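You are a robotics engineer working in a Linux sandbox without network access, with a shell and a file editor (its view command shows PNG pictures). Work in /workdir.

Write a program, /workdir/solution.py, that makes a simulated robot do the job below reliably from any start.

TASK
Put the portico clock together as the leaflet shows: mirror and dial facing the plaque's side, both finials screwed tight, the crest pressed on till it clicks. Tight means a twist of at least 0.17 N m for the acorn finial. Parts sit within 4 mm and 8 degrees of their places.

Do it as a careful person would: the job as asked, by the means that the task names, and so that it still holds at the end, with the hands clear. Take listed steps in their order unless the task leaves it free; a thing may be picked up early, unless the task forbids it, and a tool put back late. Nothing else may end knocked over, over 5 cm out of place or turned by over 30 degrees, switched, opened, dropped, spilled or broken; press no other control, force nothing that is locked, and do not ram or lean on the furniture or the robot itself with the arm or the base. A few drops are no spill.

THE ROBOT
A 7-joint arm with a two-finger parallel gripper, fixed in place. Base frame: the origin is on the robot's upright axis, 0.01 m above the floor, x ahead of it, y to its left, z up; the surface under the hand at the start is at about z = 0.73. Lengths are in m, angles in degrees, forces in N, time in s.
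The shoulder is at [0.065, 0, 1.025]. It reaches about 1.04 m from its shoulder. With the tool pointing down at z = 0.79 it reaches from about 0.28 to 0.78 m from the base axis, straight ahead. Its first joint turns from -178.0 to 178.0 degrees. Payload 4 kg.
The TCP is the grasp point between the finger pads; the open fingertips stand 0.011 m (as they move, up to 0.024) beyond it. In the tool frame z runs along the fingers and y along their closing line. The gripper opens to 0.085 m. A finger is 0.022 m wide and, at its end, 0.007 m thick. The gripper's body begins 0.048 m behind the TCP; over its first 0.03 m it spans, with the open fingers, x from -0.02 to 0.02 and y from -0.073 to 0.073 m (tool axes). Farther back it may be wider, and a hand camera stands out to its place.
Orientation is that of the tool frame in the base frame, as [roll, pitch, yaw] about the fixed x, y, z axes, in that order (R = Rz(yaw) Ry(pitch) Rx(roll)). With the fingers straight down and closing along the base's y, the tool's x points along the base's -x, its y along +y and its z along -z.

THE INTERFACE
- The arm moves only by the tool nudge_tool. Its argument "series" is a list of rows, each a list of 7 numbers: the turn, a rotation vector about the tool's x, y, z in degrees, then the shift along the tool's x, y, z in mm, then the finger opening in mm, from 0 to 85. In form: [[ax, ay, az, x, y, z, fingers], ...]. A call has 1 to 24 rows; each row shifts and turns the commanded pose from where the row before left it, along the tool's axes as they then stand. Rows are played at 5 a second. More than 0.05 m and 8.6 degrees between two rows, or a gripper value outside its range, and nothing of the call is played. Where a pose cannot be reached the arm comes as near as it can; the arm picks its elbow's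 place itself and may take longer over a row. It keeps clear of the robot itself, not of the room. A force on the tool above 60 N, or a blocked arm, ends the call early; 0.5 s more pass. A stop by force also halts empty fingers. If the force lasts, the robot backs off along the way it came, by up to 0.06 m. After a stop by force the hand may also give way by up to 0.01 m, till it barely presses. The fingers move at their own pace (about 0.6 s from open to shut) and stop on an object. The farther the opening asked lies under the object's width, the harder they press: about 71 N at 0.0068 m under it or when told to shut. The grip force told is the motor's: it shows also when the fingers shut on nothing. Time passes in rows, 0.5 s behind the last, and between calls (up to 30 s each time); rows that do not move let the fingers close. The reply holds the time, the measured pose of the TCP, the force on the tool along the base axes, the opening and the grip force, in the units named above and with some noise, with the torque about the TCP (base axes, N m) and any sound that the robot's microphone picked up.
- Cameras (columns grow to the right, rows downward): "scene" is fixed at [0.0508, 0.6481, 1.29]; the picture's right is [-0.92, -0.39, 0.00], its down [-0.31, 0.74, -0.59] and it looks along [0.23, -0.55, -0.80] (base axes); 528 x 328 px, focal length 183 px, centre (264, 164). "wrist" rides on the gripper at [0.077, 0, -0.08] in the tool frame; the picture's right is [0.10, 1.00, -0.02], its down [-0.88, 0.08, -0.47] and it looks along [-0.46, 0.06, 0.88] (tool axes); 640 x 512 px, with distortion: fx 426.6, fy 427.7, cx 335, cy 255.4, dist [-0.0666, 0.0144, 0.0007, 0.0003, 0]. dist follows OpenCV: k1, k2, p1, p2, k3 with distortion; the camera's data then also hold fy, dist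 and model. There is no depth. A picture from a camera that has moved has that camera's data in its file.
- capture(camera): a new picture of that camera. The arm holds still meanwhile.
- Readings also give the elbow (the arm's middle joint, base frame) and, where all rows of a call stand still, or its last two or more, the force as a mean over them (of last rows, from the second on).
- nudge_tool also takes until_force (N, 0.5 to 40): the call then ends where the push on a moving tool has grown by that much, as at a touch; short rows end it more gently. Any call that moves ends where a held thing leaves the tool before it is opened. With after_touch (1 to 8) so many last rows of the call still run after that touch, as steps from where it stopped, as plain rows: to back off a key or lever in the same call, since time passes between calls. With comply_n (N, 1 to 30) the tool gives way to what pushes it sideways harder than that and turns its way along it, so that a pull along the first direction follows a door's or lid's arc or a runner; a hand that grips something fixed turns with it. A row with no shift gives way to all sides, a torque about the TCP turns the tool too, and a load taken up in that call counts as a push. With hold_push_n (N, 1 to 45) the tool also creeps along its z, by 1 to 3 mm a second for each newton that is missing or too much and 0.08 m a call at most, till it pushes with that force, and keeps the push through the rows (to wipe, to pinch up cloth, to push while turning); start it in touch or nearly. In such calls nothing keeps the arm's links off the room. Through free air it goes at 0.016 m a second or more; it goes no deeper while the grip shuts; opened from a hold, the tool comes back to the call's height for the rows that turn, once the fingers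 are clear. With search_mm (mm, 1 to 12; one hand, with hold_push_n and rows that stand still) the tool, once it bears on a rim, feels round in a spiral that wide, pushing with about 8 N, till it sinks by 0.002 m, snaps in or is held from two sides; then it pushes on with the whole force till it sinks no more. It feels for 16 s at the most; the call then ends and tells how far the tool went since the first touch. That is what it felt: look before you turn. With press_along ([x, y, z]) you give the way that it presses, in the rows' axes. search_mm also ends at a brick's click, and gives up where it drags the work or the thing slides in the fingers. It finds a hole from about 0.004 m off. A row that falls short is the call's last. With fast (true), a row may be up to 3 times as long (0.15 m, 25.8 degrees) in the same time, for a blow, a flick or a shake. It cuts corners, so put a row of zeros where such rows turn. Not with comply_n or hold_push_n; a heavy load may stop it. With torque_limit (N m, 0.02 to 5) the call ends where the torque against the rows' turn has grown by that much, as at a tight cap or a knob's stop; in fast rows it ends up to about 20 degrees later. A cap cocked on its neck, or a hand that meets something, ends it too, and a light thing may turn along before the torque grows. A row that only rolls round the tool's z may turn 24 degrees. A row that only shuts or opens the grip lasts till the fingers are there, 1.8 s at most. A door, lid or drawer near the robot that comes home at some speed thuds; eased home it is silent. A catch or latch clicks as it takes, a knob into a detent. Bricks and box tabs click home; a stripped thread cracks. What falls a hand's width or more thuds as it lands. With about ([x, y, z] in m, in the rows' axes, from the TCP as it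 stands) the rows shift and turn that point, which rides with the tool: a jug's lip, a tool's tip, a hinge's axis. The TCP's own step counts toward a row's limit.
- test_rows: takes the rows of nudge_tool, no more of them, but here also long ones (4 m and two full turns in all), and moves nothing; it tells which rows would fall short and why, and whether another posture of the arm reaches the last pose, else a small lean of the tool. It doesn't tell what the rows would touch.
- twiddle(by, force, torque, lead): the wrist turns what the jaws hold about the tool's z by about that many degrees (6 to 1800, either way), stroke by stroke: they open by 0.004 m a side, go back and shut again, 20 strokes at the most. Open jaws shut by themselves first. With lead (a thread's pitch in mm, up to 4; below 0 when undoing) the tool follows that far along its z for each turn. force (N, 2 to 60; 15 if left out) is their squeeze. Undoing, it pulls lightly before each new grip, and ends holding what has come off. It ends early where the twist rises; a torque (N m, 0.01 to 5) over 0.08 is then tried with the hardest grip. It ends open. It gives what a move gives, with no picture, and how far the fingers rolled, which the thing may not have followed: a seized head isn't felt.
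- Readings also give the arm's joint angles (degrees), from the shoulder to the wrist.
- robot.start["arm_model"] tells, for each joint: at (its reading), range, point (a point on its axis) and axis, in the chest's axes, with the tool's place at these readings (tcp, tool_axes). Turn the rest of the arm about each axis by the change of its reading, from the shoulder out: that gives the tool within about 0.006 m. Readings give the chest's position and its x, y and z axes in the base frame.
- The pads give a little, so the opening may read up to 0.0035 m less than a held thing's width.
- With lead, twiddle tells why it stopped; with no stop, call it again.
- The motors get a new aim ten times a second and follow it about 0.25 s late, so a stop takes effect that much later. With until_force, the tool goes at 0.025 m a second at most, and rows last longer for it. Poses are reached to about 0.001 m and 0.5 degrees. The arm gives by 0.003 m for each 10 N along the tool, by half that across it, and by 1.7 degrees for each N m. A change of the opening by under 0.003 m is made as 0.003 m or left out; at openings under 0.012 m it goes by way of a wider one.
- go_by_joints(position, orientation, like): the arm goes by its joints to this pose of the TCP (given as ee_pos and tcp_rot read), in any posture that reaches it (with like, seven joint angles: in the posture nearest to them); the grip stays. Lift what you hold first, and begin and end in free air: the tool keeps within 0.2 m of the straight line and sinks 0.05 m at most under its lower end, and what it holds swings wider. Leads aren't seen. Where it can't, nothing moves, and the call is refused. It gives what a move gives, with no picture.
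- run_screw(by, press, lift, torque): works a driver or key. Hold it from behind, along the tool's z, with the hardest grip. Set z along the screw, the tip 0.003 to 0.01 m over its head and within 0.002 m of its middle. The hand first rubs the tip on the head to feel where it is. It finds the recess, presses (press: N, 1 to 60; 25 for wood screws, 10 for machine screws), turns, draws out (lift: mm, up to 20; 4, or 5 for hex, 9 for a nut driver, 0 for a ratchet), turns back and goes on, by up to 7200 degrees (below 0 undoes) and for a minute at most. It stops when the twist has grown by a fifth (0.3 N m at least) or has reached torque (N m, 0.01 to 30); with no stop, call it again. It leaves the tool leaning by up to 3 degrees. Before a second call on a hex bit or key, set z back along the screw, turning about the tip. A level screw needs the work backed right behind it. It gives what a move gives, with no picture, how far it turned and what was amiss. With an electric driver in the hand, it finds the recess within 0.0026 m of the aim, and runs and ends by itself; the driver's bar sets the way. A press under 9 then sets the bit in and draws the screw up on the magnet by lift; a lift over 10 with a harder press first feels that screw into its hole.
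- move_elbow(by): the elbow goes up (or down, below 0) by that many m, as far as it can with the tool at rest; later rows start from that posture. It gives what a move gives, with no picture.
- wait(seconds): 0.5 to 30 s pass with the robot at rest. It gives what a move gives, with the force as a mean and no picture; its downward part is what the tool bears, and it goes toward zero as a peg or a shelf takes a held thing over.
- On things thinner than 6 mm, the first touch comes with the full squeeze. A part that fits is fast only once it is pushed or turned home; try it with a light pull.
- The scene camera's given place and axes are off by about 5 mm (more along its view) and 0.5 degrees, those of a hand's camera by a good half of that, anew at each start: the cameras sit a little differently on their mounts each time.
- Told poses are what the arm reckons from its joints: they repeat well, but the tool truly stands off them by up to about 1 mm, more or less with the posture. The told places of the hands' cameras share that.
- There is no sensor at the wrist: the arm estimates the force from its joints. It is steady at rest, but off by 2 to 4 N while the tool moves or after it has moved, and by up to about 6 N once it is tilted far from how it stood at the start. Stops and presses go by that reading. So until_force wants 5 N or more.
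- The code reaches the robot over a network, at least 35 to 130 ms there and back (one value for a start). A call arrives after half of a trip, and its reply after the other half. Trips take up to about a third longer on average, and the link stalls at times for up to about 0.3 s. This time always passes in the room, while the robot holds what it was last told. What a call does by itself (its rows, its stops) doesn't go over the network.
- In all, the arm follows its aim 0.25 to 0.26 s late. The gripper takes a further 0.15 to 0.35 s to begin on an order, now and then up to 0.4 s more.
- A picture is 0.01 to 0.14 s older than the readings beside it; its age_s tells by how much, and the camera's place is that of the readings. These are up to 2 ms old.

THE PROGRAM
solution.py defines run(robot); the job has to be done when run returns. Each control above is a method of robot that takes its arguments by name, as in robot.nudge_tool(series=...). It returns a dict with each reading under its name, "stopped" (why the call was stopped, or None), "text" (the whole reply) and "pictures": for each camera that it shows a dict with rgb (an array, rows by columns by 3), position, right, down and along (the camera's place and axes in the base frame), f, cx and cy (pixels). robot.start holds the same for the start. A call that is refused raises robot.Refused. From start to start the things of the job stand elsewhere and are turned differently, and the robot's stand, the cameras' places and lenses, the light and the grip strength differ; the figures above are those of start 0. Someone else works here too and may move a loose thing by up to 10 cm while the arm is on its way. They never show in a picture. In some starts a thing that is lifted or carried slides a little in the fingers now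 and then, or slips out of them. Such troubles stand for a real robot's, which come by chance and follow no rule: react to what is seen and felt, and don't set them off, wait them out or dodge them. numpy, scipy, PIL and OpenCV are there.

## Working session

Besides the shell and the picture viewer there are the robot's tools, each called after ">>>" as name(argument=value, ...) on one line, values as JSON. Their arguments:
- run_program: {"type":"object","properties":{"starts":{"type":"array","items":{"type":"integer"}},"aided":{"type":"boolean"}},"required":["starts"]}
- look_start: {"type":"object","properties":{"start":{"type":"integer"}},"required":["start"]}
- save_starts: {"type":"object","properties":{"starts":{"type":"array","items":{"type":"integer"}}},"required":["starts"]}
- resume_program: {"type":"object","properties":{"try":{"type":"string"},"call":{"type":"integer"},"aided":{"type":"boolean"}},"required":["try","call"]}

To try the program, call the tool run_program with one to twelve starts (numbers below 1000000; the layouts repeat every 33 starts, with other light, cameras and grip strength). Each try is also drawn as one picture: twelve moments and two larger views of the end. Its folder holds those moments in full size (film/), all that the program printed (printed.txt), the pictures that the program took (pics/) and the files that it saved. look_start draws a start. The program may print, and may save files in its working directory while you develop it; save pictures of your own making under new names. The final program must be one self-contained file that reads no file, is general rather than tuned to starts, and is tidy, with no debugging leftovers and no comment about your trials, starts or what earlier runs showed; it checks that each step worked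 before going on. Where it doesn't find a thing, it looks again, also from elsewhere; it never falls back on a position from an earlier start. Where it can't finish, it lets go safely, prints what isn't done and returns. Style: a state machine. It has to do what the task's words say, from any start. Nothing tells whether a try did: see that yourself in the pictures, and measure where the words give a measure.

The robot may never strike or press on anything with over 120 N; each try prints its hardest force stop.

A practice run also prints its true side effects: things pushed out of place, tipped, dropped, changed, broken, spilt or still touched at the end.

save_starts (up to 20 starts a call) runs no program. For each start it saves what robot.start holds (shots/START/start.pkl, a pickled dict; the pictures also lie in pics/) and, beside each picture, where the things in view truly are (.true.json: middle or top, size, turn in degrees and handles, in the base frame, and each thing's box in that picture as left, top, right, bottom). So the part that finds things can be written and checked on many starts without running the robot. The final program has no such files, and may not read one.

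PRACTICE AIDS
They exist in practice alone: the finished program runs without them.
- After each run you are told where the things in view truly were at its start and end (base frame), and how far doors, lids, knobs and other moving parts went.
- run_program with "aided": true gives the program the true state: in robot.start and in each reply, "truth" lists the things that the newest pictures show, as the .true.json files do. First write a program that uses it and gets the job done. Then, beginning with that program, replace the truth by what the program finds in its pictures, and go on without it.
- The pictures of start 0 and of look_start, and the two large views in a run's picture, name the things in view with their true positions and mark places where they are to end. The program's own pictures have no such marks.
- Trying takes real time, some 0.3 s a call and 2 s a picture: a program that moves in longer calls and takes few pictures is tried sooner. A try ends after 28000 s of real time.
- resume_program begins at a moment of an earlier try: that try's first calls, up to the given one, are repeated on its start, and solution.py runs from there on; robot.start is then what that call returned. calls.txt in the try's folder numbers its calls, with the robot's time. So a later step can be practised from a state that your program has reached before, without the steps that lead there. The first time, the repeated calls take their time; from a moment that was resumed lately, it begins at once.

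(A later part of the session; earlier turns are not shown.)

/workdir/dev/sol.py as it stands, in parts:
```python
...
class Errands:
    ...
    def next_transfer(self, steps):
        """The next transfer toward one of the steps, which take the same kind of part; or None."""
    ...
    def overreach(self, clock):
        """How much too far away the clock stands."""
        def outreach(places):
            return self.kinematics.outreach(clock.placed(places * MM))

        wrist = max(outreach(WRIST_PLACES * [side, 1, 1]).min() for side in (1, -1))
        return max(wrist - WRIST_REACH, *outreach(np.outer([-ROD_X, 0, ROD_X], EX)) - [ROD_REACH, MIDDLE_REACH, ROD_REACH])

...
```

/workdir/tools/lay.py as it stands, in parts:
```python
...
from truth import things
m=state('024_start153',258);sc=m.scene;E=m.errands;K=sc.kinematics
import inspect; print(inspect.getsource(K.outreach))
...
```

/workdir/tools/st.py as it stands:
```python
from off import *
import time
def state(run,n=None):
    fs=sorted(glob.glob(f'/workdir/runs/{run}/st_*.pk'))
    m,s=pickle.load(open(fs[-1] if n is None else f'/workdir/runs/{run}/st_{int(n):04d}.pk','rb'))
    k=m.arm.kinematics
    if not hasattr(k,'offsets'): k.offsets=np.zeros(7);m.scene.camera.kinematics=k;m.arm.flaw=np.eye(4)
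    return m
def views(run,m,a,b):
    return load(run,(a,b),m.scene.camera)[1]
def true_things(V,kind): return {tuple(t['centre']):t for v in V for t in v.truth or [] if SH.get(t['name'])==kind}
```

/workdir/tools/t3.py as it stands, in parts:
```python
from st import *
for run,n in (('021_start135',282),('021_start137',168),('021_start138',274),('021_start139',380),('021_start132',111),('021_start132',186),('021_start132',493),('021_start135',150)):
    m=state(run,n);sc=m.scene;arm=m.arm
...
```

```bash
cd /workdir; cat dev/m60*.py dev/m62*.py dev/m12*.py
```

```text
# ------------------------------------------------------------------------------------------------
# What the robot believes to be on the table
# ------------------------------------------------------------------------------------------------
TABLE_ABOUT = 0.74
SURVEY_HEIGHT = 0.35
CLOSE_LOOK, WIDE_LOOK = 0.19, 0.36
# The shares of their edges that pictures have to bear out.
CLOCK_SUPPORT, PART_SUPPORT = 0.36, 0.4
# Arcs about the shoulder: radius, first and last bearing, and the tool's outward lean and roll.
SURVEY_ARCS = ((0.46, 80, -8, 0, -90), (0.58, 8, 100, 5, 90), (0.76, 95, 0, 32, 150))


def around(point, radius):
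    return point + radius * np.array([heading(angle) for angle in range(0, 360, 30)])


def hand_axes(direction, lean, roll, toward=0):
    """The tool pointing down, leaned `toward` degrees aside of the outward direction, and rolled."""
    return rot(heading(direction + toward - 90), lean) @ rot(UP, direction) @ rot(EY, 180) @ rot(UP, roll)


def sits(part, place):
    """Whether a part is in its place, with something to spare."""
    off = inv(place) @ part.pose
    turn = 0 if part.kind in ROUND else bearing(off[:3, 0])
    turn = (turn + 45) % 90 - 45 if part.kind == "capital" else turn
    return norm(off[:3, 3]) < 3 * MM and math.hypot(angle_between(off[:3, 2], UP), turn) < 6.5


class Scene:
    def __init__(self, arm, kinds):
        self.arm, self.kinematics, self.router = arm, arm.kinematics, Router(arm)
        self.camera = Camera(arm.robot.start["pictures"]["wrist"], arm.pose, arm.kinematics)
        self.table = TABLE_ABOUT
        self.palette = self.surroundings = self.clock = self.load = None
        self.things, self.missing, self.clock_lost = [], list(kinds), False

    @property
    def everything(self):
        return [self.clock] + self.things

    @property
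    def parts(self):
        return [thing for thing in self.things if thing.kind not in HOLDERS]

    def others(self, *left_out):
        return [thing for thing in self.everything if thing not in left_out]

    def obstacles(self, *left_out):
        if self.clock is None:
            return Obstacles(9 * UP[None], self.table + 0.2)
        clouds = [thing.cloud for thing in self.others(*left_out)]
        return Obstacles(np.concatenate([self.surroundings.clutter(self.everything), *clouds]), self.table)

    def remove(self, thing):
        """Forget a loose part. The table is bare where it stood, but the bridge may have hidden its rest."""
        self.things.remove(thing)
        if thing.kind != "bridge":
            self.surroundings.bare |= self.surroundings.under(self.surroundings.on_table([thing])) & self.surroundings.extent

    @property
    def burden(self):
        return self.load.held.cloud if self.load else None

    def travel(self, goal, posture=None):
        legs = self.router.plan(goal, self.obstacles(), self.burden, posture)
        if legs is None:
            raise Obstruction("no clear way leads there")
        self.router.drive(legs, laden=bool(self.load))

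    def back_away(self):
        """Take the empty hand a little way back or up, whichever has more room."""
        arm, obstacles = self.arm, self.obstacles()
        inward = -heading(bearing(arm.aim[:3, 3] - self.kinematics.shoulder))
        ways = [self.router.line(arm.aim, shifted(arm.aim, 50 * MM * away), arm.joints, slack=6)
                for away in (UP, -arm.aim[:3, 2], unit(UP + inward))]
        way = max(filter(None, ways), key=lambda way: sum(self.router.room(s, obstacles, None) for s in way), default=None)
        if way and arm.aim[2, 3] < self.table + 0.4:
            arm.follow([way[-1][0]], step=5 * MM, until_force=15)

    def snap(self):
        picture = self.arm.robot.capture(camera="wrist")["pictures"]["wrist"]
        view = View(picture, self.camera, self.arm.joints, self.arm.width)
        if self.load:
            self.load.follow_slip(view, self.everything)
            view.held = [self.load.held.moved(view.tool)]
        return view

    def look(self, thing, count, distance):
        """Take pictures of a thing from different sides."""
        obstacles, views = self.obstacles(), []
        spot = apply(self.camera.mount, distance * unit([0, -0.17, 1]))
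        direction = bearing(thing.middle - self.kinematics.shoulder)
        options = []
        for (lean, toward), roll in itertools.product(
                [(0, 0), *itertools.product((20, 40), (0, 50, -50, 100, -100)), (60, 0)], range(-150, 151, 30)):
            R = hand_axes(direction, lean, roll, toward)
            T = pose(R, thing.middle - R @ spot)
            eye, corners = apply(T, self.camera.mount[:3, 3]), thing.placed(thing.shape.hull)
            for q in [q for q in self.kinematics.postures(T) if abs(q[4]) < 80 and q[5] > 15]:
                hidden = np.mean(np.any([np.zeros(len(corners), bool)] + [
                    other.hides(corners, eye) for other in self.others(thing)], axis=0))
                face_on = abs(unit(eye - thing.middle) @ thing.pose[:3, 1]) * (thing.kind in ("mirror", "drum"))
                options.append((self.kinematics.strain(q) + 4 * hidden - 4 * face_on, T, q, eye))

        def cost(option):
            base, _, q, eye = option
            repeats = sum(max(0, 55 - angle_between(eye - thing.middle, view.eye - thing.middle)) for view in views)
            return base + repeats / 12 + abs(q - self.arm.joints).max() / 120

        while len(views) < count and options:
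            options.sort(key=cost)
            _, T, q, _ = options.pop(0)
            roomy = self.router.room((T, q), obstacles, self.burden) > GOOD_MARGIN
            legs = roomy and self.router.plan(T, obstacles, self.burden, q)
            if legs:
                self.router.drive(legs, laden=bool(self.load))
                views.append(self.snap())
        return views

    def find(self, kinds, views, known, region, hints=()):
        low, high = region.min(0) - 0.05, region.max(0) + 0.05
        top = max([self.table + 0.2] + [hint.cloud[:, 2].max() + 0.025 for hint in hints])
        volume = Volume(self.palette, views, (*low[:2], self.table - 0.025), np.r_[high[:2], top], known)
        scale = self.clock.scale if self.clock else 1.0
        return Finder(self.palette, views, hints).find(kinds, scale, volume, self.table, region, known)

    def overview(self, shift):
        """Pictures of the whole table; `shift` (0 to 1) moves the standpoints."""
        views = []
        for radius, first, last, lean, roll in SURVEY_ARCS:
            for direction in np.linspace(first, last, 6) + 18 * (shift - round(shift)):
                place = self.kinematics.shoulder * [1, 1, 0] + (radius - 0.04 * shift) * heading(direction)
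                self.travel(pose(hand_axes(direction, lean, roll), place + (TABLE_ABOUT + SURVEY_HEIGHT) * UP))
                views.append(self.snap())
        return views

    def measure_plinth(self, views):
        """Find the plinth; close views of it settle the camera's mount, the table's height and the scale."""
        self.camera.calibrate(views)
        self.palette = Palette(views)
        self.surroundings = Surroundings(self.palette, views, self.table)
        found = self.find(["plinth"], views, [], self.surroundings.top)
        if not found:
            raise Trouble("the plinth isn't to be seen")
        self.clock = found[0]
        self.surroundings.carve(views, found)
        close = self.look(self.clock, 5, 0.3)
        self.camera.calibrate(views + close)
        self.clock, _ = fit(self.clock, close + best_views(self.clock, views, [], 4), [],
                            [5 * MM] * 3 + [0, 0, 0.05, 0.02])
        self.table = self.clock.pose[2, 3]
        return close

    def survey(self, shift):
        """Look over the whole table for the clock and the loose parts, and map what is in the way."""
        views = self.overview(shift)
        if self.clock is None:
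            views += self.measure_plinth(views)
        else:
            self.find_clock(views)
        self.surroundings = Surroundings(self.palette, views, self.table)
        hints, self.missing, self.things = self.things, self.missing + [part.kind for part in self.parts], []
        self.discover(views, self.surroundings.top, hints, HOLDERS)
        if self.missing:  # parts beside others stand out once those are known
            self.discover(views, self.surroundings.top, hints)
        self.surroundings.carve(views, self.everything)

    def discover(self, views, region, hints, holders=()):
        """Add the missing parts that the pictures show in a region, and return them."""
        found = self.find([*self.missing, *holders], views, self.everything, region, hints)
        self.things[:0] = found
        for thing in found:
            if thing.kind in self.missing:
                self.missing.remove(thing.kind)
        return found

    def track_clock(self, views, guesses=()):
        """Follow the clock's small shifts; tell whether the pictures bear it out, or show too little to tell."""
        others = self.things
        points = [point for outline in outlines(self.clock, views, others, 3) for point in outline.points]
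        if len(points) < 100:
            log("clock hidden")  #DEV
            return True
        clock, support = max((fit(guess, best_views(guess, views, others, 5) or views, others,
                                  [2 * MM, 2 * MM, 0, 0, 0, 0.03, 0], 12) for guess in (self.clock, *guesses)),
                             key=lambda fitted: fitted[1])
        if len(views) == 1:  # the flatter the line of sight, the less it tells of the distance
            middle = np.mean(points, axis=0)
            sight = unit(clock.placed(middle) - views[0].eye)
            level, shift = sight * [1, 1, 0], clock.placed(middle) - self.clock.placed(middle)
            if norm(np.cross(shift, sight)) < 3 * MM:
                clock = clock.moved(pose(None, -shift @ level * level / (1 + 1.5 * sight[2] ** 2)))
        log("clock", np.round(support, 2), show(inv(self.clock.pose) @ clock.pose))  #DEV
        if support > CLOCK_SUPPORT:
            self.clock = clock
        return support > CLOCK_SUPPORT

    def find_clock(self, views):
        """Find the clock, also if it has been shifted or turned a good deal."""
        guesses = [varied(self.clock, [0, 0, 0, 0, 0, turn, 0]) for turn in (-0.2, -0.1, 0.1, 0.2)]
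        for found in self.find(["plinth"], views, [], around(self.clock.middle, 0.25), [self.clock]) if views else ():
            turn = bearing(found.pose[:3, 0]) + 180 * (gap(found.pose, self.clock.pose)[1] > 90)
            guesses.append(self.clock.at(pose(rot(UP, turn), (*found.pose[:2, 3], self.table))))
        self.clock_lost = not self.track_clock(views, guesses)
        if self.clock_lost:
            raise Trouble("the clock isn't to be seen where it stood")

    def shows(self, thing, view, others):
        """Whether a picture has the thing's colours in its place, or shows too little of that place to tell."""
        points = thing.placed(thing.shape.hull)
        seen = in_sight(points, view, others) & (norm(points - view.eye) < 0.45)
        seen[seen] = ~view.finger_mask[tuple(view.project(points[seen]).round().astype(int).T[::-1])]
        return seen.mean() < 0.8 or self.palette.likeness(thing, [view], others)[0] > 0.12

    def renew(self, thing, distances):
        """Look for a loose part near its old place, from each of the distances till it is found.

        Returns what was found and the last pictures."""
        hints = [thing, varied(thing, [0, 0, 0, 0, 0, math.pi, 0])]
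        views = self.look(thing, 2, distances[0])
        self.remove(thing)
        self.missing.append(thing.kind)
        found = self.discover(views, around(thing.middle, distances[0] * 0.7), hints) if views else []
        for distance in distances[1:]:
            if not any(new.kind == thing.kind for new in found):
                views = self.look(thing, 3, distance)
                found += self.discover(views, around(thing.middle, distance * 0.7), hints) if views else []
        return found, views

    def locate(self, thing):
        """Look at a loose part, and for any neighbour that is gone; return it if it lay about as expected."""
        found, views = self.renew(thing, (CLOSE_LOOK + thing.radius, WIDE_LOOK))
        self.review(views, found)
        return next((new for new in found if new.kind == thing.kind and norm(new.middle - thing.middle) < 0.04), None)

    def review(self, views, certain):
        """Look for the parts that the pictures should show and don't."""
        if views:
            self.surroundings.see(views)
        for part in self.parts:
            best = best_views(part, views, self.others(part), 2)
            if part not in certain and best and not any(self.shows(part, view, self.others(part)) for view in best):
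                log("GONE", part.kind)  #DEV
                self.renew(part, (WIDE_LOOK,))

    def after_fall(self, part):
        """Look for a missing part around where it came down, and for what it may have hit."""
        part = part.rested(part.up, self.table)
        views = self.look(part, 3, WIDE_LOOK)
        if views:
            self.track_clock(views)
            self.review(views, self.discover(views, around(part.middle, 0.7 * WIDE_LOOK), [part]))

    def glimpse(self, part, seat):
        """Whether a picture from where the hand stands shows a part in its seat on the clock."""
        view = self.snap()
        if not self.track_clock([view]):
            return False
        place = self.clock.pose @ seat
        seen, support = fit(part.at(place), [view], self.others(part), [MM, MM, 0, 0, 0, 0.1, 0], 12)
        log("glimpse", show(inv(place) @ seen.pose), round(support, 2))  #DEV
        return support > PART_SUPPORT and sits(seen, place)

    def inspect(self, part, seat):
        """Look from several sides at a part that should be in its seat; return it if it is in or over it."""
        views = self.look(part, 3, CLOSE_LOOK + part.radius)
        if not self.track_clock(views):
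            self.find_clock(self.look(self.clock, 3, WIDE_LOOK))
        place = self.clock.pose @ seat
        guesses = [part.at(place @ pose(rot(UP, turn), rise * MM * UP))
                   for rise in (0, 5, 10, 15) for turn in ((0, 30, 60) if part.kind == "capital" else (0,))]
        seen, support = max((fit(guess, views, self.others(part), [3 * MM] * 3 + [0.1] * 3 + [0]) for guess in guesses),
                            key=lambda fitted: fitted[1])
        sighted, _ = fit(self.clock, views, self.things, [MM] * 3 + [0] * 4, 4)
        if len(views) > 1 and gap(sighted.pose, self.clock.pose)[0] < 3 * MM:  # an error that both share cancels out
            seen = seen.moved(self.clock.pose @ inv(sighted.pose))
        log("sighted", show(inv(self.clock.pose) @ sighted.pose))  #DEV
        log("inspect", show(inv(place) @ seen.pose), round(support, 2))  #DEV
        self.things.remove(part)
        if support > PART_SUPPORT:
            self.things.insert(0, seen)
            return seen
        self.missing.append(part.kind)
        self.after_fall(part)
        return None


# ------------------------------------------------------------------------------------------------
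# The part in the hand
# ------------------------------------------------------------------------------------------------
class Load:
    """A gripped part. `held` is how it sits in the tool's frame, `seen` how it appears to the camera there."""

    def __init__(self, thing, grasp, view, others):
        closing = view.tool[:3, 1]
        squaring = np.cross(thing.pose[:3, :3] @ grasp.pose[:3, 1], closing)
        thing = varied(thing, [0, 0, 0, *squaring, 0])
        thing = thing.at(shifted(thing.pose, -(inv(view.tool) @ thing.pose @ grasp.pose)[1, 3] * closing))
        fitted, _ = refit(thing, view, others, MM)
        log("load planar", ((fitted.middle - thing.middle) @ view.tool[:3, :3] / MM).round(1), round(_, 2))  #DEV
        self.edge_on = grasp.width < 10 * MM  # the camera then can't tell a shift from a swing
        seen, self.support = self.sighted(fitted, view, others)
        thing, seen = (thing, thing) if self.edge_on else (fitted, seen)
        self.held, self.seen = thing.moved(inv(view.tool)), seen.moved(inv(view.tool))

    @staticmethod
    def sighted(guess, view, others):
        return fit(guess, [view], others, [2 * MM, 0.5 * MM, 2 * MM, 0, 0.1, 0, 0], 8, view.tool[:3, :3])

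    def follow_slip(self, view, others):
        """Take up how the part has sunk or swung in the fingers since it was gripped."""
        before = self.seen.moved(view.tool)
        now, support = before, 0
        for drop in np.arange(0, 13, 3) * MM:
            sunk, better = fit(before.moved(pose(None, -drop * UP)), [view], others, [0, 0, 3 * MM, 0, 0, 0, 0])
            if better > support + 0.04:
                now, support = sunk, better
        swings = [varied(now, [0, 0, 0, 0, turn, 0, 0], view.tool[:3, :3]) for turn in (0, -0.15, 0.15)]
        swung, better = max((self.sighted(guess, view, others) for guess in swings), key=lambda fitted: fitted[1])
        log("slip", round((now.middle - before.middle)[2] / MM, 1), round(support, 2), "|", show(pose(swung.pose[:3, :3] @ before.pose[:3, :3].T, swung.middle - before.middle)), round(better, 2), "was", round(self.support, 2))  #DEV
        if self.edge_on:
            now, support = now if support > 0.8 * self.support else before, max(support, better)
        elif better > support + 0.08:
            now, support = swung, better
        self.support = support
        if norm(now.cloud - before.cloud).max() > MM:
            slip = inv(view.tool) @ now.pose @ inv(self.seen.pose)
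            self.held, self.seen = self.held.moved(slip), self.seen.moved(slip)


class Trouble(Exception):
    """A step went otherwise than planned."""


class Refusal(Trouble):
    """The robot didn't take an order, and nothing moved."""


class Obstruction(Trouble):
    """Something is in the hand's way."""


class Arm:
    """Moves in base coordinates, and the latest readings."""

    def __init__(self, robot):
        self.robot = robot
        self.kinematics = Kinematics(robot.start)
        self.opening = WIDE
        self.clicked = False  # whether a click was heard since the fingers were last set
        self.note(robot.start)
        self.aim = self.pose

    def note(self, reply):
        self.reply = reply
        self.joints = np.array(reply["joint angles"])
        self.flaw = self.kinematics.flaw(self.joints)
        self.pose = self.flaw @ pose(Rotation.from_euler("xyz", reply["tcp_rot"], degrees=True).as_matrix(),
                                     reply["ee_pos"])
        self.width, self.grip_force = reply["grip_width"], reply["grasp_force"]
        self.stop = reply.get("stopped") or ""
        self.moment = reply["moment"][2]
        self.clicked |= "click" in reply["text"] or "snap" in reply["text"]

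    @property
    def holding(self):
        return self.width > self.opening + 2.5 * MM

    def call(self, control, aim=None, **arguments):
        """Use a control that leaves the arm aiming at `aim`, or else at where it stands; tell whether it ran through."""
        told_aim = None if aim is None else inv(self.flaw) @ aim
        try:
            self.note(getattr(self.robot, control)(**arguments))
        except self.robot.Refused as refusal:
            raise Refusal(f"{control} was refused: {refusal}") from refusal
        cut_short = self.stop or "out of reach" in self.reply["text"]
        aim = self.pose if aim is None or cut_short else self.flaw @ told_aim
        self.aim = self.pose if gap(aim, self.pose)[0] > 3 * MM else aim
        if "left the tool" in self.stop:
            raise Trouble("the part slipped out of the fingers")
        return not cut_short

    def follow(self, path, step=45 * MM, rest=0, **options):
        """Move through the poses in straight lines; tell whether nothing stopped the arm."""
        poses = [self.aim]
        for goal in path:
            origin = poses[-1]
            distance, angle = gap(origin, goal)
            count = int(max(distance / step, angle / 8.4)) + 1
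            poses += [blend(origin, goal, (i + 1) / count) for i in range(count)]
        poses += poses[-1:] * rest
        while len(poses) > 1:
            steps = [inv(A) @ B for A, B in itertools.pairwise(poses[:25])]
            rows = [np.r_[rotvec(D[:3, :3]), D[:3, 3] / MM, self.opening / MM].round(4).tolist()
                    for D in steps]
            poses = poses[len(rows):]
            if not self.call("nudge_tool", poses[0], series=rows, **options):
                return False
        return True

    def move(self, path, **options):
        if not self.follow(path, **options):
            raise Obstruction(f"the arm stopped: {self.stop or 'out of reach'}")

    def push_down(self, force, rows=2, **options):
        """Creep downward till the tool bears on something with this force."""
        self.call("nudge_tool", series=[[0] * 6 + [self.opening / MM]] * rows, hold_push_n=force,
                  press_along=(-self.pose[2, :3]).tolist(), **options)

    def corrected(self, goal):
        """The aim that brings the measured pose, which lags a little, to the goal."""
        return goal @ inv(self.pose) @ self.aim

    def swing(self, T, joints):
        told = inv(self.flaw) @ T
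        angles = Rotation.from_matrix(told[:3, :3]).as_euler("xyz", degrees=True)
        self.call("go_by_joints", T, position=told[:3, 3].tolist(), orientation=angles.tolist(),
                  like=joints.tolist())
        if self.stop:
            raise Obstruction(f"the arm stopped: {self.stop}")

    def set_fingers(self, opening):
        self.opening, self.clicked = float(np.clip(opening, 0, WIDE)), False
        self.follow([], rest=2)

    def run_down(self, torque, lead):
        """Screw on what is between the fingers by a few turns; tell whether its twist rose to the torque."""
        ran_free = self.call("twiddle", by=900, torque=torque, lead=lead)
        self.opening = self.width
        return not ran_free
```

```bash
cd /workdir; rm -f DROPS STOP; cd tools; timeout 500 python - <<'E'
from st import *
import time
for run,n in (('024_start153',258),):
    m=state(run,n);E=m.errands
    m.todo=[replace(s,turns=tuple(range(0,360,5))) if s.kind=='base' else s for s in m.todo]
    t=time.time();tr=E.next_transfer([s for s in m.todo if s.kind==m.todo[0].kind]);print(m.todo[0].kind,tr and (tr.thing.kind,tr.step is not None,tr.cost),time.time()-t)
import glob
for run in ('021_start132','024_start154'):
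    f=sorted(glob.glob(f'/workdir/runs/{run}/st_*.pk'))[1];m=state(run,int(f[-7:-3]));E=m.errands
    t=time.time();print(E.overreach(m.scene.clock));tr=E.next_transfer(m.todo[:1]);print(tr and (tr.thing.kind,tr.step is not None,tr.cost),gap(E.berth,m.scene.clock.pose),time.time()-t)
E
df -h /workdir | tail -1; free -m
```

```text
base ('bridge', False, np.float64(0.5582414023702098)) 36.62977409362793
0.10540102987125377
('plinth', False, np.float64(3.5413703630380633)) (np.float64(0.044721359549995635), np.float64(27.00000000000001)) 7.531261444091797
0.06328143889766247
('plinth', False, np.float64(3.363199007022165)) (np.float64(0.014142135623730767), np.float64(9.000000000000004)) 8.335934400558472
/dev/vda        252G   11G   71G  14% /
               total        used        free      shared  buff/cache   available
Mem:            3984         375        3553          13         305        3608
Swap:              0           0           0
```

>>> run_program(starts=[155,156,157,158,159,160,161,162,163,164], aided=true)

```text
start 155: the program ran to its end; ended at 1601 s after 581 calls; force stops 0; side effects: none; picture: runs/025_start155/film.png
truly, at the start (base frame, m): clock plinth middle [0.472, 0.375, 0.81], turned -26.0 degrees; round column base middle [0.155, 0.5, 0.739], turned 74.0 degrees; alabaster column middle [0.496, 0.17, 0.769], turned 85.0 degrees; square capital middle [0.607, 0.019, 0.739], turned 148.0 degrees; round column base middle [0.254, 0.547, 0.739], turned -100.0 degrees; alabaster column middle [0.679, 0.268, 0.769], turned -96.0 degrees; square capital middle [0.598, 0.116, 0.739], turned 49.0 degrees; clock bridge middle [0.305, 0.37, 0.744], turned 140.0 degrees; clock mirror middle [0.481, 0.641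, 0.797], turned 119.0 degrees; blue urn middle [0.313, 0.509, 0.759], turned 168.0 degrees; clock drum middle [0.842, 0.064, 0.782], turned 105.0 degrees; acorn finial middle [0.672, 0.464, 0.742], turned -20.0 degrees; acorn finial middle [0.71, -0.037, 0.742], turned 23.0 degrees; pine cone crest middle [0.68, 0.156, 0.742], turned -32.0 degrees; bridge rest middle [0.406, 0.229, 0.739], turned -38.0 degrees
truly, at the end (base frame, m): clock plinth middle [0.474, 0.372, 0.81], turned -27.0 degrees; round column base middle [0.411, 0.404, 0.769], turned 86.0 degrees; clock bridge middle [0.473, 0.371, 0.879], turned 153.0 degrees; clock mirror middle [0.483, 0.392, 0.812], turned -27.0 degrees; blue urn middle [0.466, 0.357, 0.789], turned 120.0 degrees; clock drum middle [0.473, 0.372, 0.93], turned -27.0 degrees; acorn finial middle [0.41, 0.404, 0.896], turned 6.0 degrees; acorn finial middle [0.537, 0.34, 0.896], turned 164.0 degrees; pine cone crest middle [0.473, 0.372, 0.991], turned 138.0 degrees; bridge rest middle [0.406, 0.229, 0.739], turned -38.0 degrees
0 left

start 156: the program ran to its end; ended at 1471 s after 544 calls; force stops 0; side effects: none; picture: runs/025_start156/film.png
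truly, at the start (base frame, m): clock plinth middle [0.513, 0.346, 0.818], turned -162.0 degrees; round column base middle [0.257, 0.435, 0.745], turned -47.0 degrees; alabaster column middle [0.205, 0.492, 0.776], turned -48.0 degrees; square capital middle [0.328, 0.408, 0.745], turned 55.0 degrees; round column base middle [0.646, 0.001, 0.745], turned 97.0 degrees; alabaster column middle [0.509, 0.131, 0.776], turned 98.0 degrees; square capital middle [0.574, 0.144, 0.745], turned -166.0 degrees; clock bridge middle [0.367, 0.243, 0.764], turned -57.0 degrees; clock mirror middle [0.338, 0.596, 0.805], turned 125.0 degrees; clock drum middle [0.663, -0.093, 0.789], turned -42.0 degrees; acorn finial middle [0.742, 0.003, 0.747], turned 24.0 degrees; pine cone crest middle [0.706, 0.071, 0.747], turned 3.0 degrees; bridge rest middle [0.38, 0.245, 0.744], turned -48.0 degrees; movement holder middle [0.742, 0.159, 0.751], turned -36.0 degrees
truly, at the end (base frame, m): clock plinth middle [0.522, 0.322, 0.818], turned -141.0 degrees; alabaster column middle [0.464, 0.275, 0.822], turned 128.0 degrees; clock bridge middle [0.523, 0.321, 0.89], turned -141.0 degrees; clock mirror middle [0.535, 0.305, 0.821], turned -141.0 degrees; clock drum middle [0.522, 0.321, 0.943], turned -141.0 degrees; acorn finial middle [0.58, 0.368, 0.907], turned 75.0 degrees; acorn finial middle [0.464, 0.275, 0.907], turned -106.0 degrees; pine cone crest middle [0.522, 0.321, 1.005], turned 128.0 degrees; bridge rest middle [0.38, 0.245, 0.744], turned -48.0 degrees
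0 left

start 157: the program ran to its end; ended at 1906 s after 693 calls; force stops 0; side effects: none; picture: runs/025_start157/film.png
truly, at the start (base frame, m): clock plinth middle [0.51, 0.351, 0.815], turned 26.0 degrees; round column base middle [0.37, 0.399, 0.745], turned 40.0 degrees; alabaster column middle [0.247, 0.416, 0.775], turned 20.0 degrees; square capital middle [0.241, 0.64, 0.745], turned -67.0 degrees; round column base middle [0.525, -0.036, 0.745], turned -6.0 degrees; alabaster column middle [0.529, 0.112, 0.775], turned 99.0 degrees; square capital middle [0.792, 0.117, 0.745], turned 2.0 degrees; clock bridge middle [0.373, 0.198, 0.765], turned -32.0 degrees; clock mirror middle [0.38, 0.614, 0.803], turned 108.0 degrees; blue urn middle [0.42, 0.477, 0.764], turned 118.0 degrees; clock drum middle [0.708, 0.189, 0.754], turned 115.0 degrees; acorn finial middle [0.169, 0.36, 0.748], turned 153.0 degrees; acorn finial middle [0.543, 0.048, 0.748], turned -118.0 degrees; pine cone crest middle [0.434, 0.066, 0.747], turned 17.0 degrees; mirror holder middle [0.392, 0.578, 0.754], turned -72.0 degrees; bridge rest middle [0.374, 0.219, 0.745], turned -51.0 degrees
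truly, at the end (base frame, m): clock plinth middle [0.516, 0.344, 0.815], turned 19.0 degrees; round column base middle [0.449, 0.322, 0.775], turned -144.0 degrees; alabaster column middle [0.583, 0.367, 0.82], turned -8.0 degrees; round column base middle [0.583, 0.367, 0.775], turned -22.0 degrees; alabaster column middle [0.449, 0.322, 0.82], turned 111.0 degrees; clock bridge middle [0.517, 0.344, 0.884], turned 18.0 degrees; clock mirror middle [0.509, 0.363, 0.818], turned 19.0 degrees; blue urn middle [0.521, 0.329, 0.795], turned 116.0 degrees; clock drum middle [0.503, 0.348, 0.929], turned 17.0 degrees; acorn finial middle [0.583, 0.367, 0.901], turned 71.0 degrees; acorn finial middle [0.448, 0.322, 0.901], turned -42.0 degrees; pine cone crest middle [0.434, 0.066, 0.747], turned 17.0 degrees
2 left

start 158: the program ran to its end; ended at 536 s after 238 calls; force stops 0; side effects: none; picture: runs/025_start158/film.png
truly, at the start (base frame, m): clock plinth middle [0.303, 0.502, 0.828], turned -68.0 degrees; round column base middle [0.533, 0.218, 0.756], turned 9.0 degrees; alabaster column middle [0.098, 0.731, 0.787], turned -71.0 degrees; square capital middle [0.338, 0.335, 0.756], turned 94.0 degrees; round column base middle [-0.083, 0.588, 0.756], turned 63.0 degrees; alabaster column middle [0.322, 0.231, 0.787], turned -129.0 degrees; square capital middle [0.013, 0.567, 0.756], turned 119.0 degrees; clock bridge middle [0.209, 0.373, 0.775], turned -17.0 degrees; clock mirror middle [0.073, 0.686, 0.815], turned 140.0 degrees; blue urn middle [0.033, 0.545, 0.776], turned -121.0 degrees; clock drum middle [0.447, 0.294, 0.8], turned -49.0 degrees; acorn finial middle [0.27, 0.672, 0.759], turned -121.0 degrees;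 acorn finial middle [0.593, 0.595, 0.759], turned -67.0 degrees; pine cone crest middle [0.416, 0.175, 0.759], turned -23.0 degrees; mirror holder middle [0.091, 0.652, 0.766], turned -43.0 degrees
truly, at the end (base frame, m): clock plinth middle [0.303, 0.502, 0.828], turned -68.0 degrees; round column base middle [0.533, 0.218, 0.756], turned 9.0 degrees; alabaster column middle [0.098, 0.731, 0.787], turned -71.0 degrees; square capital middle [0.338, 0.335, 0.756], turned 94.0 degrees; round column base middle [-0.083, 0.588, 0.756], turned 63.0 degrees; alabaster column middle [0.322, 0.231, 0.787], turned -129.0 degrees; square capital middle [0.013, 0.567, 0.756], turned 119.0 degrees; clock bridge middle [0.209, 0.373, 0.775], turned -17.0 degrees; clock mirror middle [0.073, 0.686, 0.815], turned 140.0 degrees; blue urn middle [0.287, 0.496, 0.807], turned -146.0 degrees; clock drum middle [0.447, 0.294, 0.8], turned -49.0 degrees; acorn finial middle [0.27, 0.672, 0.759], turned -121.0 degrees; acorn finial middle [0.593, 0.595, 0.759], turned -67.0 degrees; pine cone crest middle [0.416, 0.175, 0.759], turned -23.0 degrees
12 left

start 159: the program ran to its end; ended at 1472 s after 501 calls; force stops 0; side effects: none; picture: runs/025_start159/film.png
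truly, at the start (base frame, m): clock plinth middle [0.343, 0.502, 0.825], turned -52.0 degrees; round column base middle [0.044, 0.576, 0.75], turned 132.0 degrees; alabaster column middle [0.384, 0.649, 0.782], turned 127.0 degrees; square capital middle [0.186, 0.582, 0.75], turned -153.0 degrees; round column base middle [0.442, 0.587, 0.75], turned -39.0 degrees; alabaster column middle [0.638, 0.212, 0.782], turned -105.0 degrees; square capital middle [0.52, 0.322, 0.75], turned 116.0 degrees; clock bridge middle [0.437, 0.321, 0.756], turned -128.0 degrees; clock mirror middle [0.091, 0.736, 0.812], turned 161.0 degrees; blue urn middle [0.057, 0.672, 0.771], turned 146.0 degrees; clock drum middle [0.51, 0.555, 0.795], turned 41.0 degrees; acorn finial middle [0.316, 0.69, 0.753], turned -22.0 degrees; acorn finial middle [0.564, 0.186, 0.753], turned 21.0 degrees; pine cone crest middle [0.536, 0.126, 0.753], turned -33.0 degrees; bridge rest middle [0.267, 0.376, 0.749], turned -55.0 degrees
truly, at the end (base frame, m): clock plinth middle [0.364, 0.41, 0.825], turned -48.0 degrees; round column base middle [0.315, 0.466, 0.782], turned 141.0 degrees; clock bridge middle [0.364, 0.41, 0.898], turned -49.0 degrees; blue urn middle [0.351, 0.399, 0.803], turned 15.0 degrees; clock drum middle [0.365, 0.41, 0.952], turned -49.0 degrees; acorn finial middle [0.314, 0.466, 0.916], turned -96.0 degrees; acorn finial middle [0.414, 0.354, 0.916], turned 99.0 degrees; pine cone crest middle [0.365, 0.41, 1.016], turned 145.0 degrees; bridge rest middle [0.267, 0.376, 0.749], turned -55.0 degrees
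0 left

start 160: the program ran to its end; ended at 1496 s after 565 calls; force stops 0; side effects: none; picture: runs/025_start160/film.png
truly, at the start (base frame, m): clock plinth middle [0.357, 0.445, 0.814], turned 138.0 degrees; round column base middle [0.223, 0.543, 0.744], turned 155.0 degrees; alabaster column middle [0.059, 0.616, 0.774], turned 111.0 degrees; square capital middle [0.454, 0.31, 0.744], turned 36.0 degrees; round column base middle [0.561, 0.378, 0.744], turned 87.0 degrees; alabaster column middle [0.765, 0.229, 0.774], turned -177.0 degrees; square capital middle [0.061, 0.56, 0.744], turned 41.0 degrees; clock bridge middle [0.199, 0.395, 0.764], turned -178.0 degrees; clock mirror middle [0.664, 0.478, 0.802], turned 143.0 degrees; blue urn middle [0.011, 0.495, 0.763], turned -83.0 degrees; clock drum middle [0.111, 0.704, 0.801], turned 145.0 degrees; acorn finial middle [0.515, 0.506, 0.746], turned 20.0 degrees; acorn finial middle [0.317, 0.294, 0.746], turned -36.0 degrees; bridge rest middle [0.225, 0.401, 0.744], turned -20.0 degrees; mirror holder middle [0.691, 0.431, 0.753], turned -39.0 degrees
truly, at the end (base frame, m): clock plinth middle [0.357, 0.445, 0.814], turned 138.0 degrees; alabaster column middle [0.304, 0.492, 0.818], turned 111.0 degrees; alabaster column middle [0.411, 0.398, 0.818], turned -8.0 degrees; clock bridge middle [0.357, 0.446, 0.883], turned 138.0 degrees; clock mirror middle [0.346, 0.432, 0.817], turned 138.0 degrees; clock drum middle [0.357, 0.445, 0.933], turned 138.0 degrees; acorn finial middle [0.304, 0.492, 0.899], turned 116.0 degrees; acorn finial middle [0.41, 0.398, 0.899], turned 73.0 degrees; pine cone crest middle [0.357, 0.445, 0.994], turned 153.0 degrees; bridge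 rest middle [0.225, 0.401, 0.744], turned -20.0 degrees
0 left

start 161: the program ran to its end; ended at 1679 s after 583 calls; force stops 0; side effects: none; picture: runs/025_start161/film.png
truly, at the start (base frame, m): clock plinth middle [0.563, 0.324, 0.814], turned 115.0 degrees; alabaster column middle [0.242, 0.459, 0.774], turned 67.0 degrees; square capital middle [0.234, 0.584, 0.744], turned 138.0 degrees; round column base middle [0.642, 0.156, 0.744], turned -123.0 degrees; alabaster column middle [0.673, -0.09, 0.774], turned 33.0 degrees; square capital middle [0.58, -0.079, 0.744], turned 132.0 degrees; clock bridge middle [0.449, 0.298, 0.761], turned 123.0 degrees; clock mirror middle [0.415, 0.522, 0.802], turned -59.0 degrees; blue urn middle [0.309, 0.587, 0.764], turned -20.0 degrees; clock drum middle [0.772, 0.128, 0.787], turned -36.0 degrees; acorn finial middle [0.34, 0.422, 0.747], turned -76.0 degrees; acorn finial middle [0.445, 0.074, 0.747], turned 122.0 degrees; pine cone crest middle [0.546, -0.041, 0.747], turned -74.0 degrees; bridge rest middle [0.462, 0.214, 0.744], turned -66.0 degrees; mirror holder middle [0.448, 0.516, 0.754], turned -48.0 degrees
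truly, at the end (base frame, m): clock plinth middle [0.565, 0.324, 0.814], turned 115.0 degrees; round column base middle [0.536, 0.389, 0.774], turned 162.0 degrees; alabaster column middle [0.535, 0.388, 0.819], turned 73.0 degrees; round column base middle [0.594, 0.259, 0.774], turned -89.0 degrees; alabaster column middle [0.594, 0.259, 0.819], turned 15.0 degrees; clock bridge middle [0.565, 0.323, 0.884], turned -65.0 degrees; clock mirror middle [0.547, 0.316, 0.817], turned -65.0 degrees; blue urn middle [0.58, 0.331, 0.794], turned -14.0 degrees; clock drum middle [0.565, 0.324, 0.934], turned 115.0 degrees; acorn finial middle [0.536, 0.388, 0.9], turned 51.0 degrees; acorn finial middle [0.595, 0.259, 0.9], turned -52.0 degrees; pine cone crest middle [0.565, 0.324, 0.995], turned -80.0 degrees; bridge rest middle [0.462, 0.214, 0.744], turned -66.0 degrees
0 left

start 162: the program ran to its end; ended at 2002 s after 830 calls; force stops 0; side effects: none; picture: runs/025_start162/film.png
truly, at the start (base frame, m): clock plinth middle [0.378, 0.548, 0.822], turned 134.0 degrees; round column base middle [0.227, 0.512, 0.745], turned 75.0 degrees; alabaster column middle [0.064, 0.5, 0.777], turned 143.0 degrees; square capital middle [0.399, 0.402, 0.745], turned 137.0 degrees; round column base middle [-0.059, 0.601, 0.745], turned -51.0 degrees; alabaster column middle [0.29, 0.418, 0.777], turned 123.0 degrees; square capital middle [0.353, 0.248, 0.745], turned 164.0 degrees; clock bridge middle [0.206, 0.333, 0.763], turned 179.0 degrees; clock mirror middle [0.093, 0.662, 0.808], turned 167.0 degrees; blue urn middle [0.09, 0.443, 0.766], turned 50.0 degrees; clock drum middle [0.646, 0.266, 0.808], turned 165.0 degrees; acorn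 finial middle [0.223, 0.701, 0.747], turned -37.0 degrees; acorn finial middle [0.483, 0.203, 0.747], turned -78.0 degrees; pine cone crest middle [0.662, 0.409, 0.747], turned 111.0 degrees; bridge rest middle [0.244, 0.326, 0.743], turned -24.0 degrees
truly, at the end (base frame, m): clock plinth middle [0.379, 0.549, 0.822], turned 134.0 degrees; round column base middle [0.325, 0.605, 0.777], turned 109.0 degrees; clock bridge middle [0.378, 0.549, 0.898], turned 134.0 degrees; clock mirror middle [0.363, 0.534, 0.825], turned 134.0 degrees; clock drum middle [0.378, 0.549, 0.953], turned 134.0 degrees; acorn finial middle [0.324, 0.605, 0.916], turned -39.0 degrees; acorn finial middle [0.433, 0.493, 0.916], turned 126.0 degrees; pine cone crest middle [0.378, 0.549, 1.02], turned 148.0 degrees; leaflet middle [0.445, 0.756, 0.879], turned -33.0 degrees; bridge rest middle [0.244, 0.326, 0.743], turned -24.0 degrees
0 left

start 163: the program ran to its end; ended at 1719 s after 750 calls; force stops 0; side effects: portico holder1 was pushed out of place; picture: runs/025_start163/film.png
truly, at the start (base frame, m): clock plinth middle [0.419, 0.349, 0.815], turned -64.0 degrees; round column base middle [0.079, 0.517, 0.743], turned 23.0 degrees; alabaster column middle [0.311, 0.462, 0.773], turned -166.0 degrees; square capital middle [0.406, 0.701, 0.743], turned 174.0 degrees; round column base middle [0.499, 0.166, 0.743], turned 93.0 degrees; alabaster column middle [0.666, 0.251, 0.773], turned 24.0 degrees; square capital middle [0.535, 0.073, 0.743], turned 98.0 degrees; clock bridge middle [0.313, 0.284, 0.762], turned -67.0 degrees; clock mirror middle [0.26, 0.653, 0.802], turned 133.0 degrees; blue urn middle [0.181, 0.536, 0.762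], turned 168.0 degrees; clock drum middle [0.579, 0.348, 0.786], turned 1.0 degrees; acorn finial middle [0.137, 0.438, 0.745], turned -6.0 degrees; acorn finial middle [0.525, 0.01, 0.745], turned -167.0 degrees; pine cone crest middle [0.679, 0.079, 0.745], turned 86.0 degrees; bridge rest middle [0.307, 0.291, 0.742], turned -60.0 degrees; movement holder middle [0.619, 0.18, 0.749], turned -61.0 degrees
truly, at the end (base frame, m): clock plinth middle [0.42, 0.35, 0.815], turned -63.0 degrees; round column base middle [0.388, 0.415, 0.773], turned 109.0 degrees; alabaster column middle [0.388, 0.415, 0.819], turned -112.0 degrees; round column base middle [0.453, 0.285, 0.773], turned 76.0 degrees; alabaster column middle [0.453, 0.285, 0.819], turned 69.0 degrees; clock bridge middle [0.421, 0.35, 0.886], turned 116.0 degrees; blue urn middle [0.405, 0.342, 0.794], turned 165.0 degrees; clock drum middle [0.421, 0.35, 0.938], turned -64.0 degrees; acorn finial middle [0.388, 0.415, 0.903], turned 40.0 degrees; acorn finial middle [0.453, 0.285, 0.903], turned -19.0 degrees; pine cone crest middle [0.421, 0.35, 0.999], turned -177.0 degrees; bridge rest middle [0.307, 0.291, 0.742], turned -60.0 degrees; leaflet middle [0.643, 0.55, 0.875], turned -59.0 degrees
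0 left

start 164: the program ran to its end; ended at 2284 s after 842 calls; force stops 0; side effects: the hand isn't clear of portico drum; picture: runs/025_start164/film.png
truly, at the start (base frame, m): clock plinth middle [0.529, 0.489, 0.815], turned -41.0 degrees; round column base middle [0.313, 0.434, 0.742], turned -143.0 degrees; alabaster column middle [0.515, 0.703, 0.773], turned -160.0 degrees; square capital middle [0.239, 0.584, 0.742], turned 37.0 degrees; round column base middle [0.771, 0.23, 0.742], turned -15.0 degrees; alabaster column middle [0.648, 0.182, 0.773], turned 49.0 degrees; square capital middle [0.675, 0.238, 0.742], turned -36.0 degrees; clock bridge middle [0.509, 0.374, 0.747], turned 139.0 degrees; clock mirror middle [0.316, 0.727, 0.802], turned 142.0 degrees; blue urn middle [0.227, 0.637, 0.762], turned -59.0 degrees; clock drum middle [0.757, 0.45, 0.786], turned 31.0 degrees; acorn finial middle [0.168, 0.7, 0.745], turned -28.0 degrees; acorn finial middle [0.608, 0.136, 0.745], turned 68.0 degrees; pine cone crest middle [0.622, 0.257, 0.744], turned 178.0 degrees; bridge rest middle [0.442, 0.321, 0.741], turned -65.0 degrees; movement holder middle [0.826, 0.383, 0.749], turned 11.0 degrees
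truly, at the end (base frame, m): clock plinth middle [0.502, 0.46, 0.815], turned -45.0 degrees; round column base middle [0.449, 0.512, 0.773], turned -146.0 degrees; alabaster column middle [0.45, 0.512, 0.82], turned -177.0 degrees; round column base middle [0.554, 0.409, 0.773], turned -47.0 degrees; alabaster column middle [0.554, 0.408, 0.82], turned 132.0 degrees; clock bridge middle [0.501, 0.461, 0.887], turned -45.0 degrees; blue urn middle [0.489, 0.448, 0.794], turned -49.0 degrees; clock drum middle [0.501, 0.461, 0.935], turned -44.0 degrees; acorn finial middle [0.449, 0.512, 0.904], turned 14.0 degrees; acorn finial middle [0.554, 0.409, 0.904], turned 118.0 degrees; pine cone crest middle [0.622, 0.257, 0.744], turned 178.0 degrees; bridge rest middle [0.442, 0.321, 0.741], turned -65.0 degrees; mirror holder middle [0.347, 0.703, 0.752], turned -38.0 degrees; leaflet middle [0.73, 0.743, 0.867], turned -47.0 degrees; movement holder middle [0.826, 0.383, 0.749], turned 11.0 degrees
2 left
```

```bash
cd /workdir; cat S.sh; ./S.sh 025_start158 025_start161 025_start163
```

```text
#!/bin/bash
# short story of a run
for r in "$@"; do echo "--- $r"; grep -E '^(==|PLAN|TROUBLE|BLOCKED|STUCK|GONE|DROPPED|END|PRINT|GUARD|missing|inspect|found at|Traceback|[A-Za-z]*Error)|REFUSED|heard' /workdir/runs/$r/log.txt | awk '/^==/{at=$3;next} /REFUSED/{if(at!=ra)printf " R%s",at; ra=at; next} /^PLAN/{k=$2 $3 $4; if(k!=last){printf "%s", " " $2 ((index($3,$2)&&$4=="True,")?"":"<" $3 $5 ">")}; last=k; next} /heard/{printf " [%s%s]", $1, substr($0,index($0,"heard")+6,6);next} /^BLOCKED/{printf " B";next} /^STUCK/{printf " S%s",$3;next} /^found at/{printf " F";next} /^inspect/{printf " I%s",$3;next} {last="";print "\n  " at, substr($0,1,110)}' | tr -d "'(" | grep -v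 '^$' | head -40; done
--- 025_start158
  @0 missing [mirror] holders 2
 urn mirror<None>
  @75 missing [mirror] holders 2
 mirror<None>
  @114 missing [mirror] holders 2
 mirror<None>
  @154 missing [mirror] holders 2
 mirror<None>
  @196 missing [mirror] holders 2
 mirror<None>
  @236 PRINT Not done: mirror, base, base, column, column, capital, capital, bridge, finial, finial, drum, crest
  @236 END 12 left; calls 237 sim 536.3 real 1261 cpu 367 rss 311
--- 025_start161
  @0 missing [crest] holders 2
 urn mirror base base<None>
  @141 missing [] holders 3
 base R@181 column capital
  @274 TROUBLE PICK the capital isnt where it was seen
 capital
  @281 GONE finial
 capital bridge S12.2 finial<finial,102,> finial B finial<None>
  @418 missing [] holders 3
 finial<finial,102,> finial B drum crest B F [#566 snap] I0.73
  @576 PRINT The clock is put together.
  @576 END 0 left; calls 577 sim 1679.2 real 3213 cpu 383 rss 388
--- 025_start163
  @0 missing [] holders 2
 urn mirror base column capital [#204 thud ]
  @203 TROUBLE CARRY the part slipped out of the fingers
 capital bridge
  @270 TROUBLE CARRY the part slipped out of the fingers
 R@272 bridge finial<finial,102,> finial B I0.59
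  @529 TROUBLE CHECK the finial doesnt sit in its place
 finial finial<finial,102,> finial
  @604 TROUBLE LIFT the part slipped out of the fingers
  @605 TROUBLE RECOVER the part slipped out of the fingers
 R@607 finial B drum crest<crest,83,>
  @688 TROUBLE PICK the crest isnt where it was seen
 crest<crest,83,> crest [#734 snap ]
  @738 PRINT The clock is put together.
  @738 END 0 left; calls 739 sim 1718.5 real 3818 cpu 239 rss 331
```

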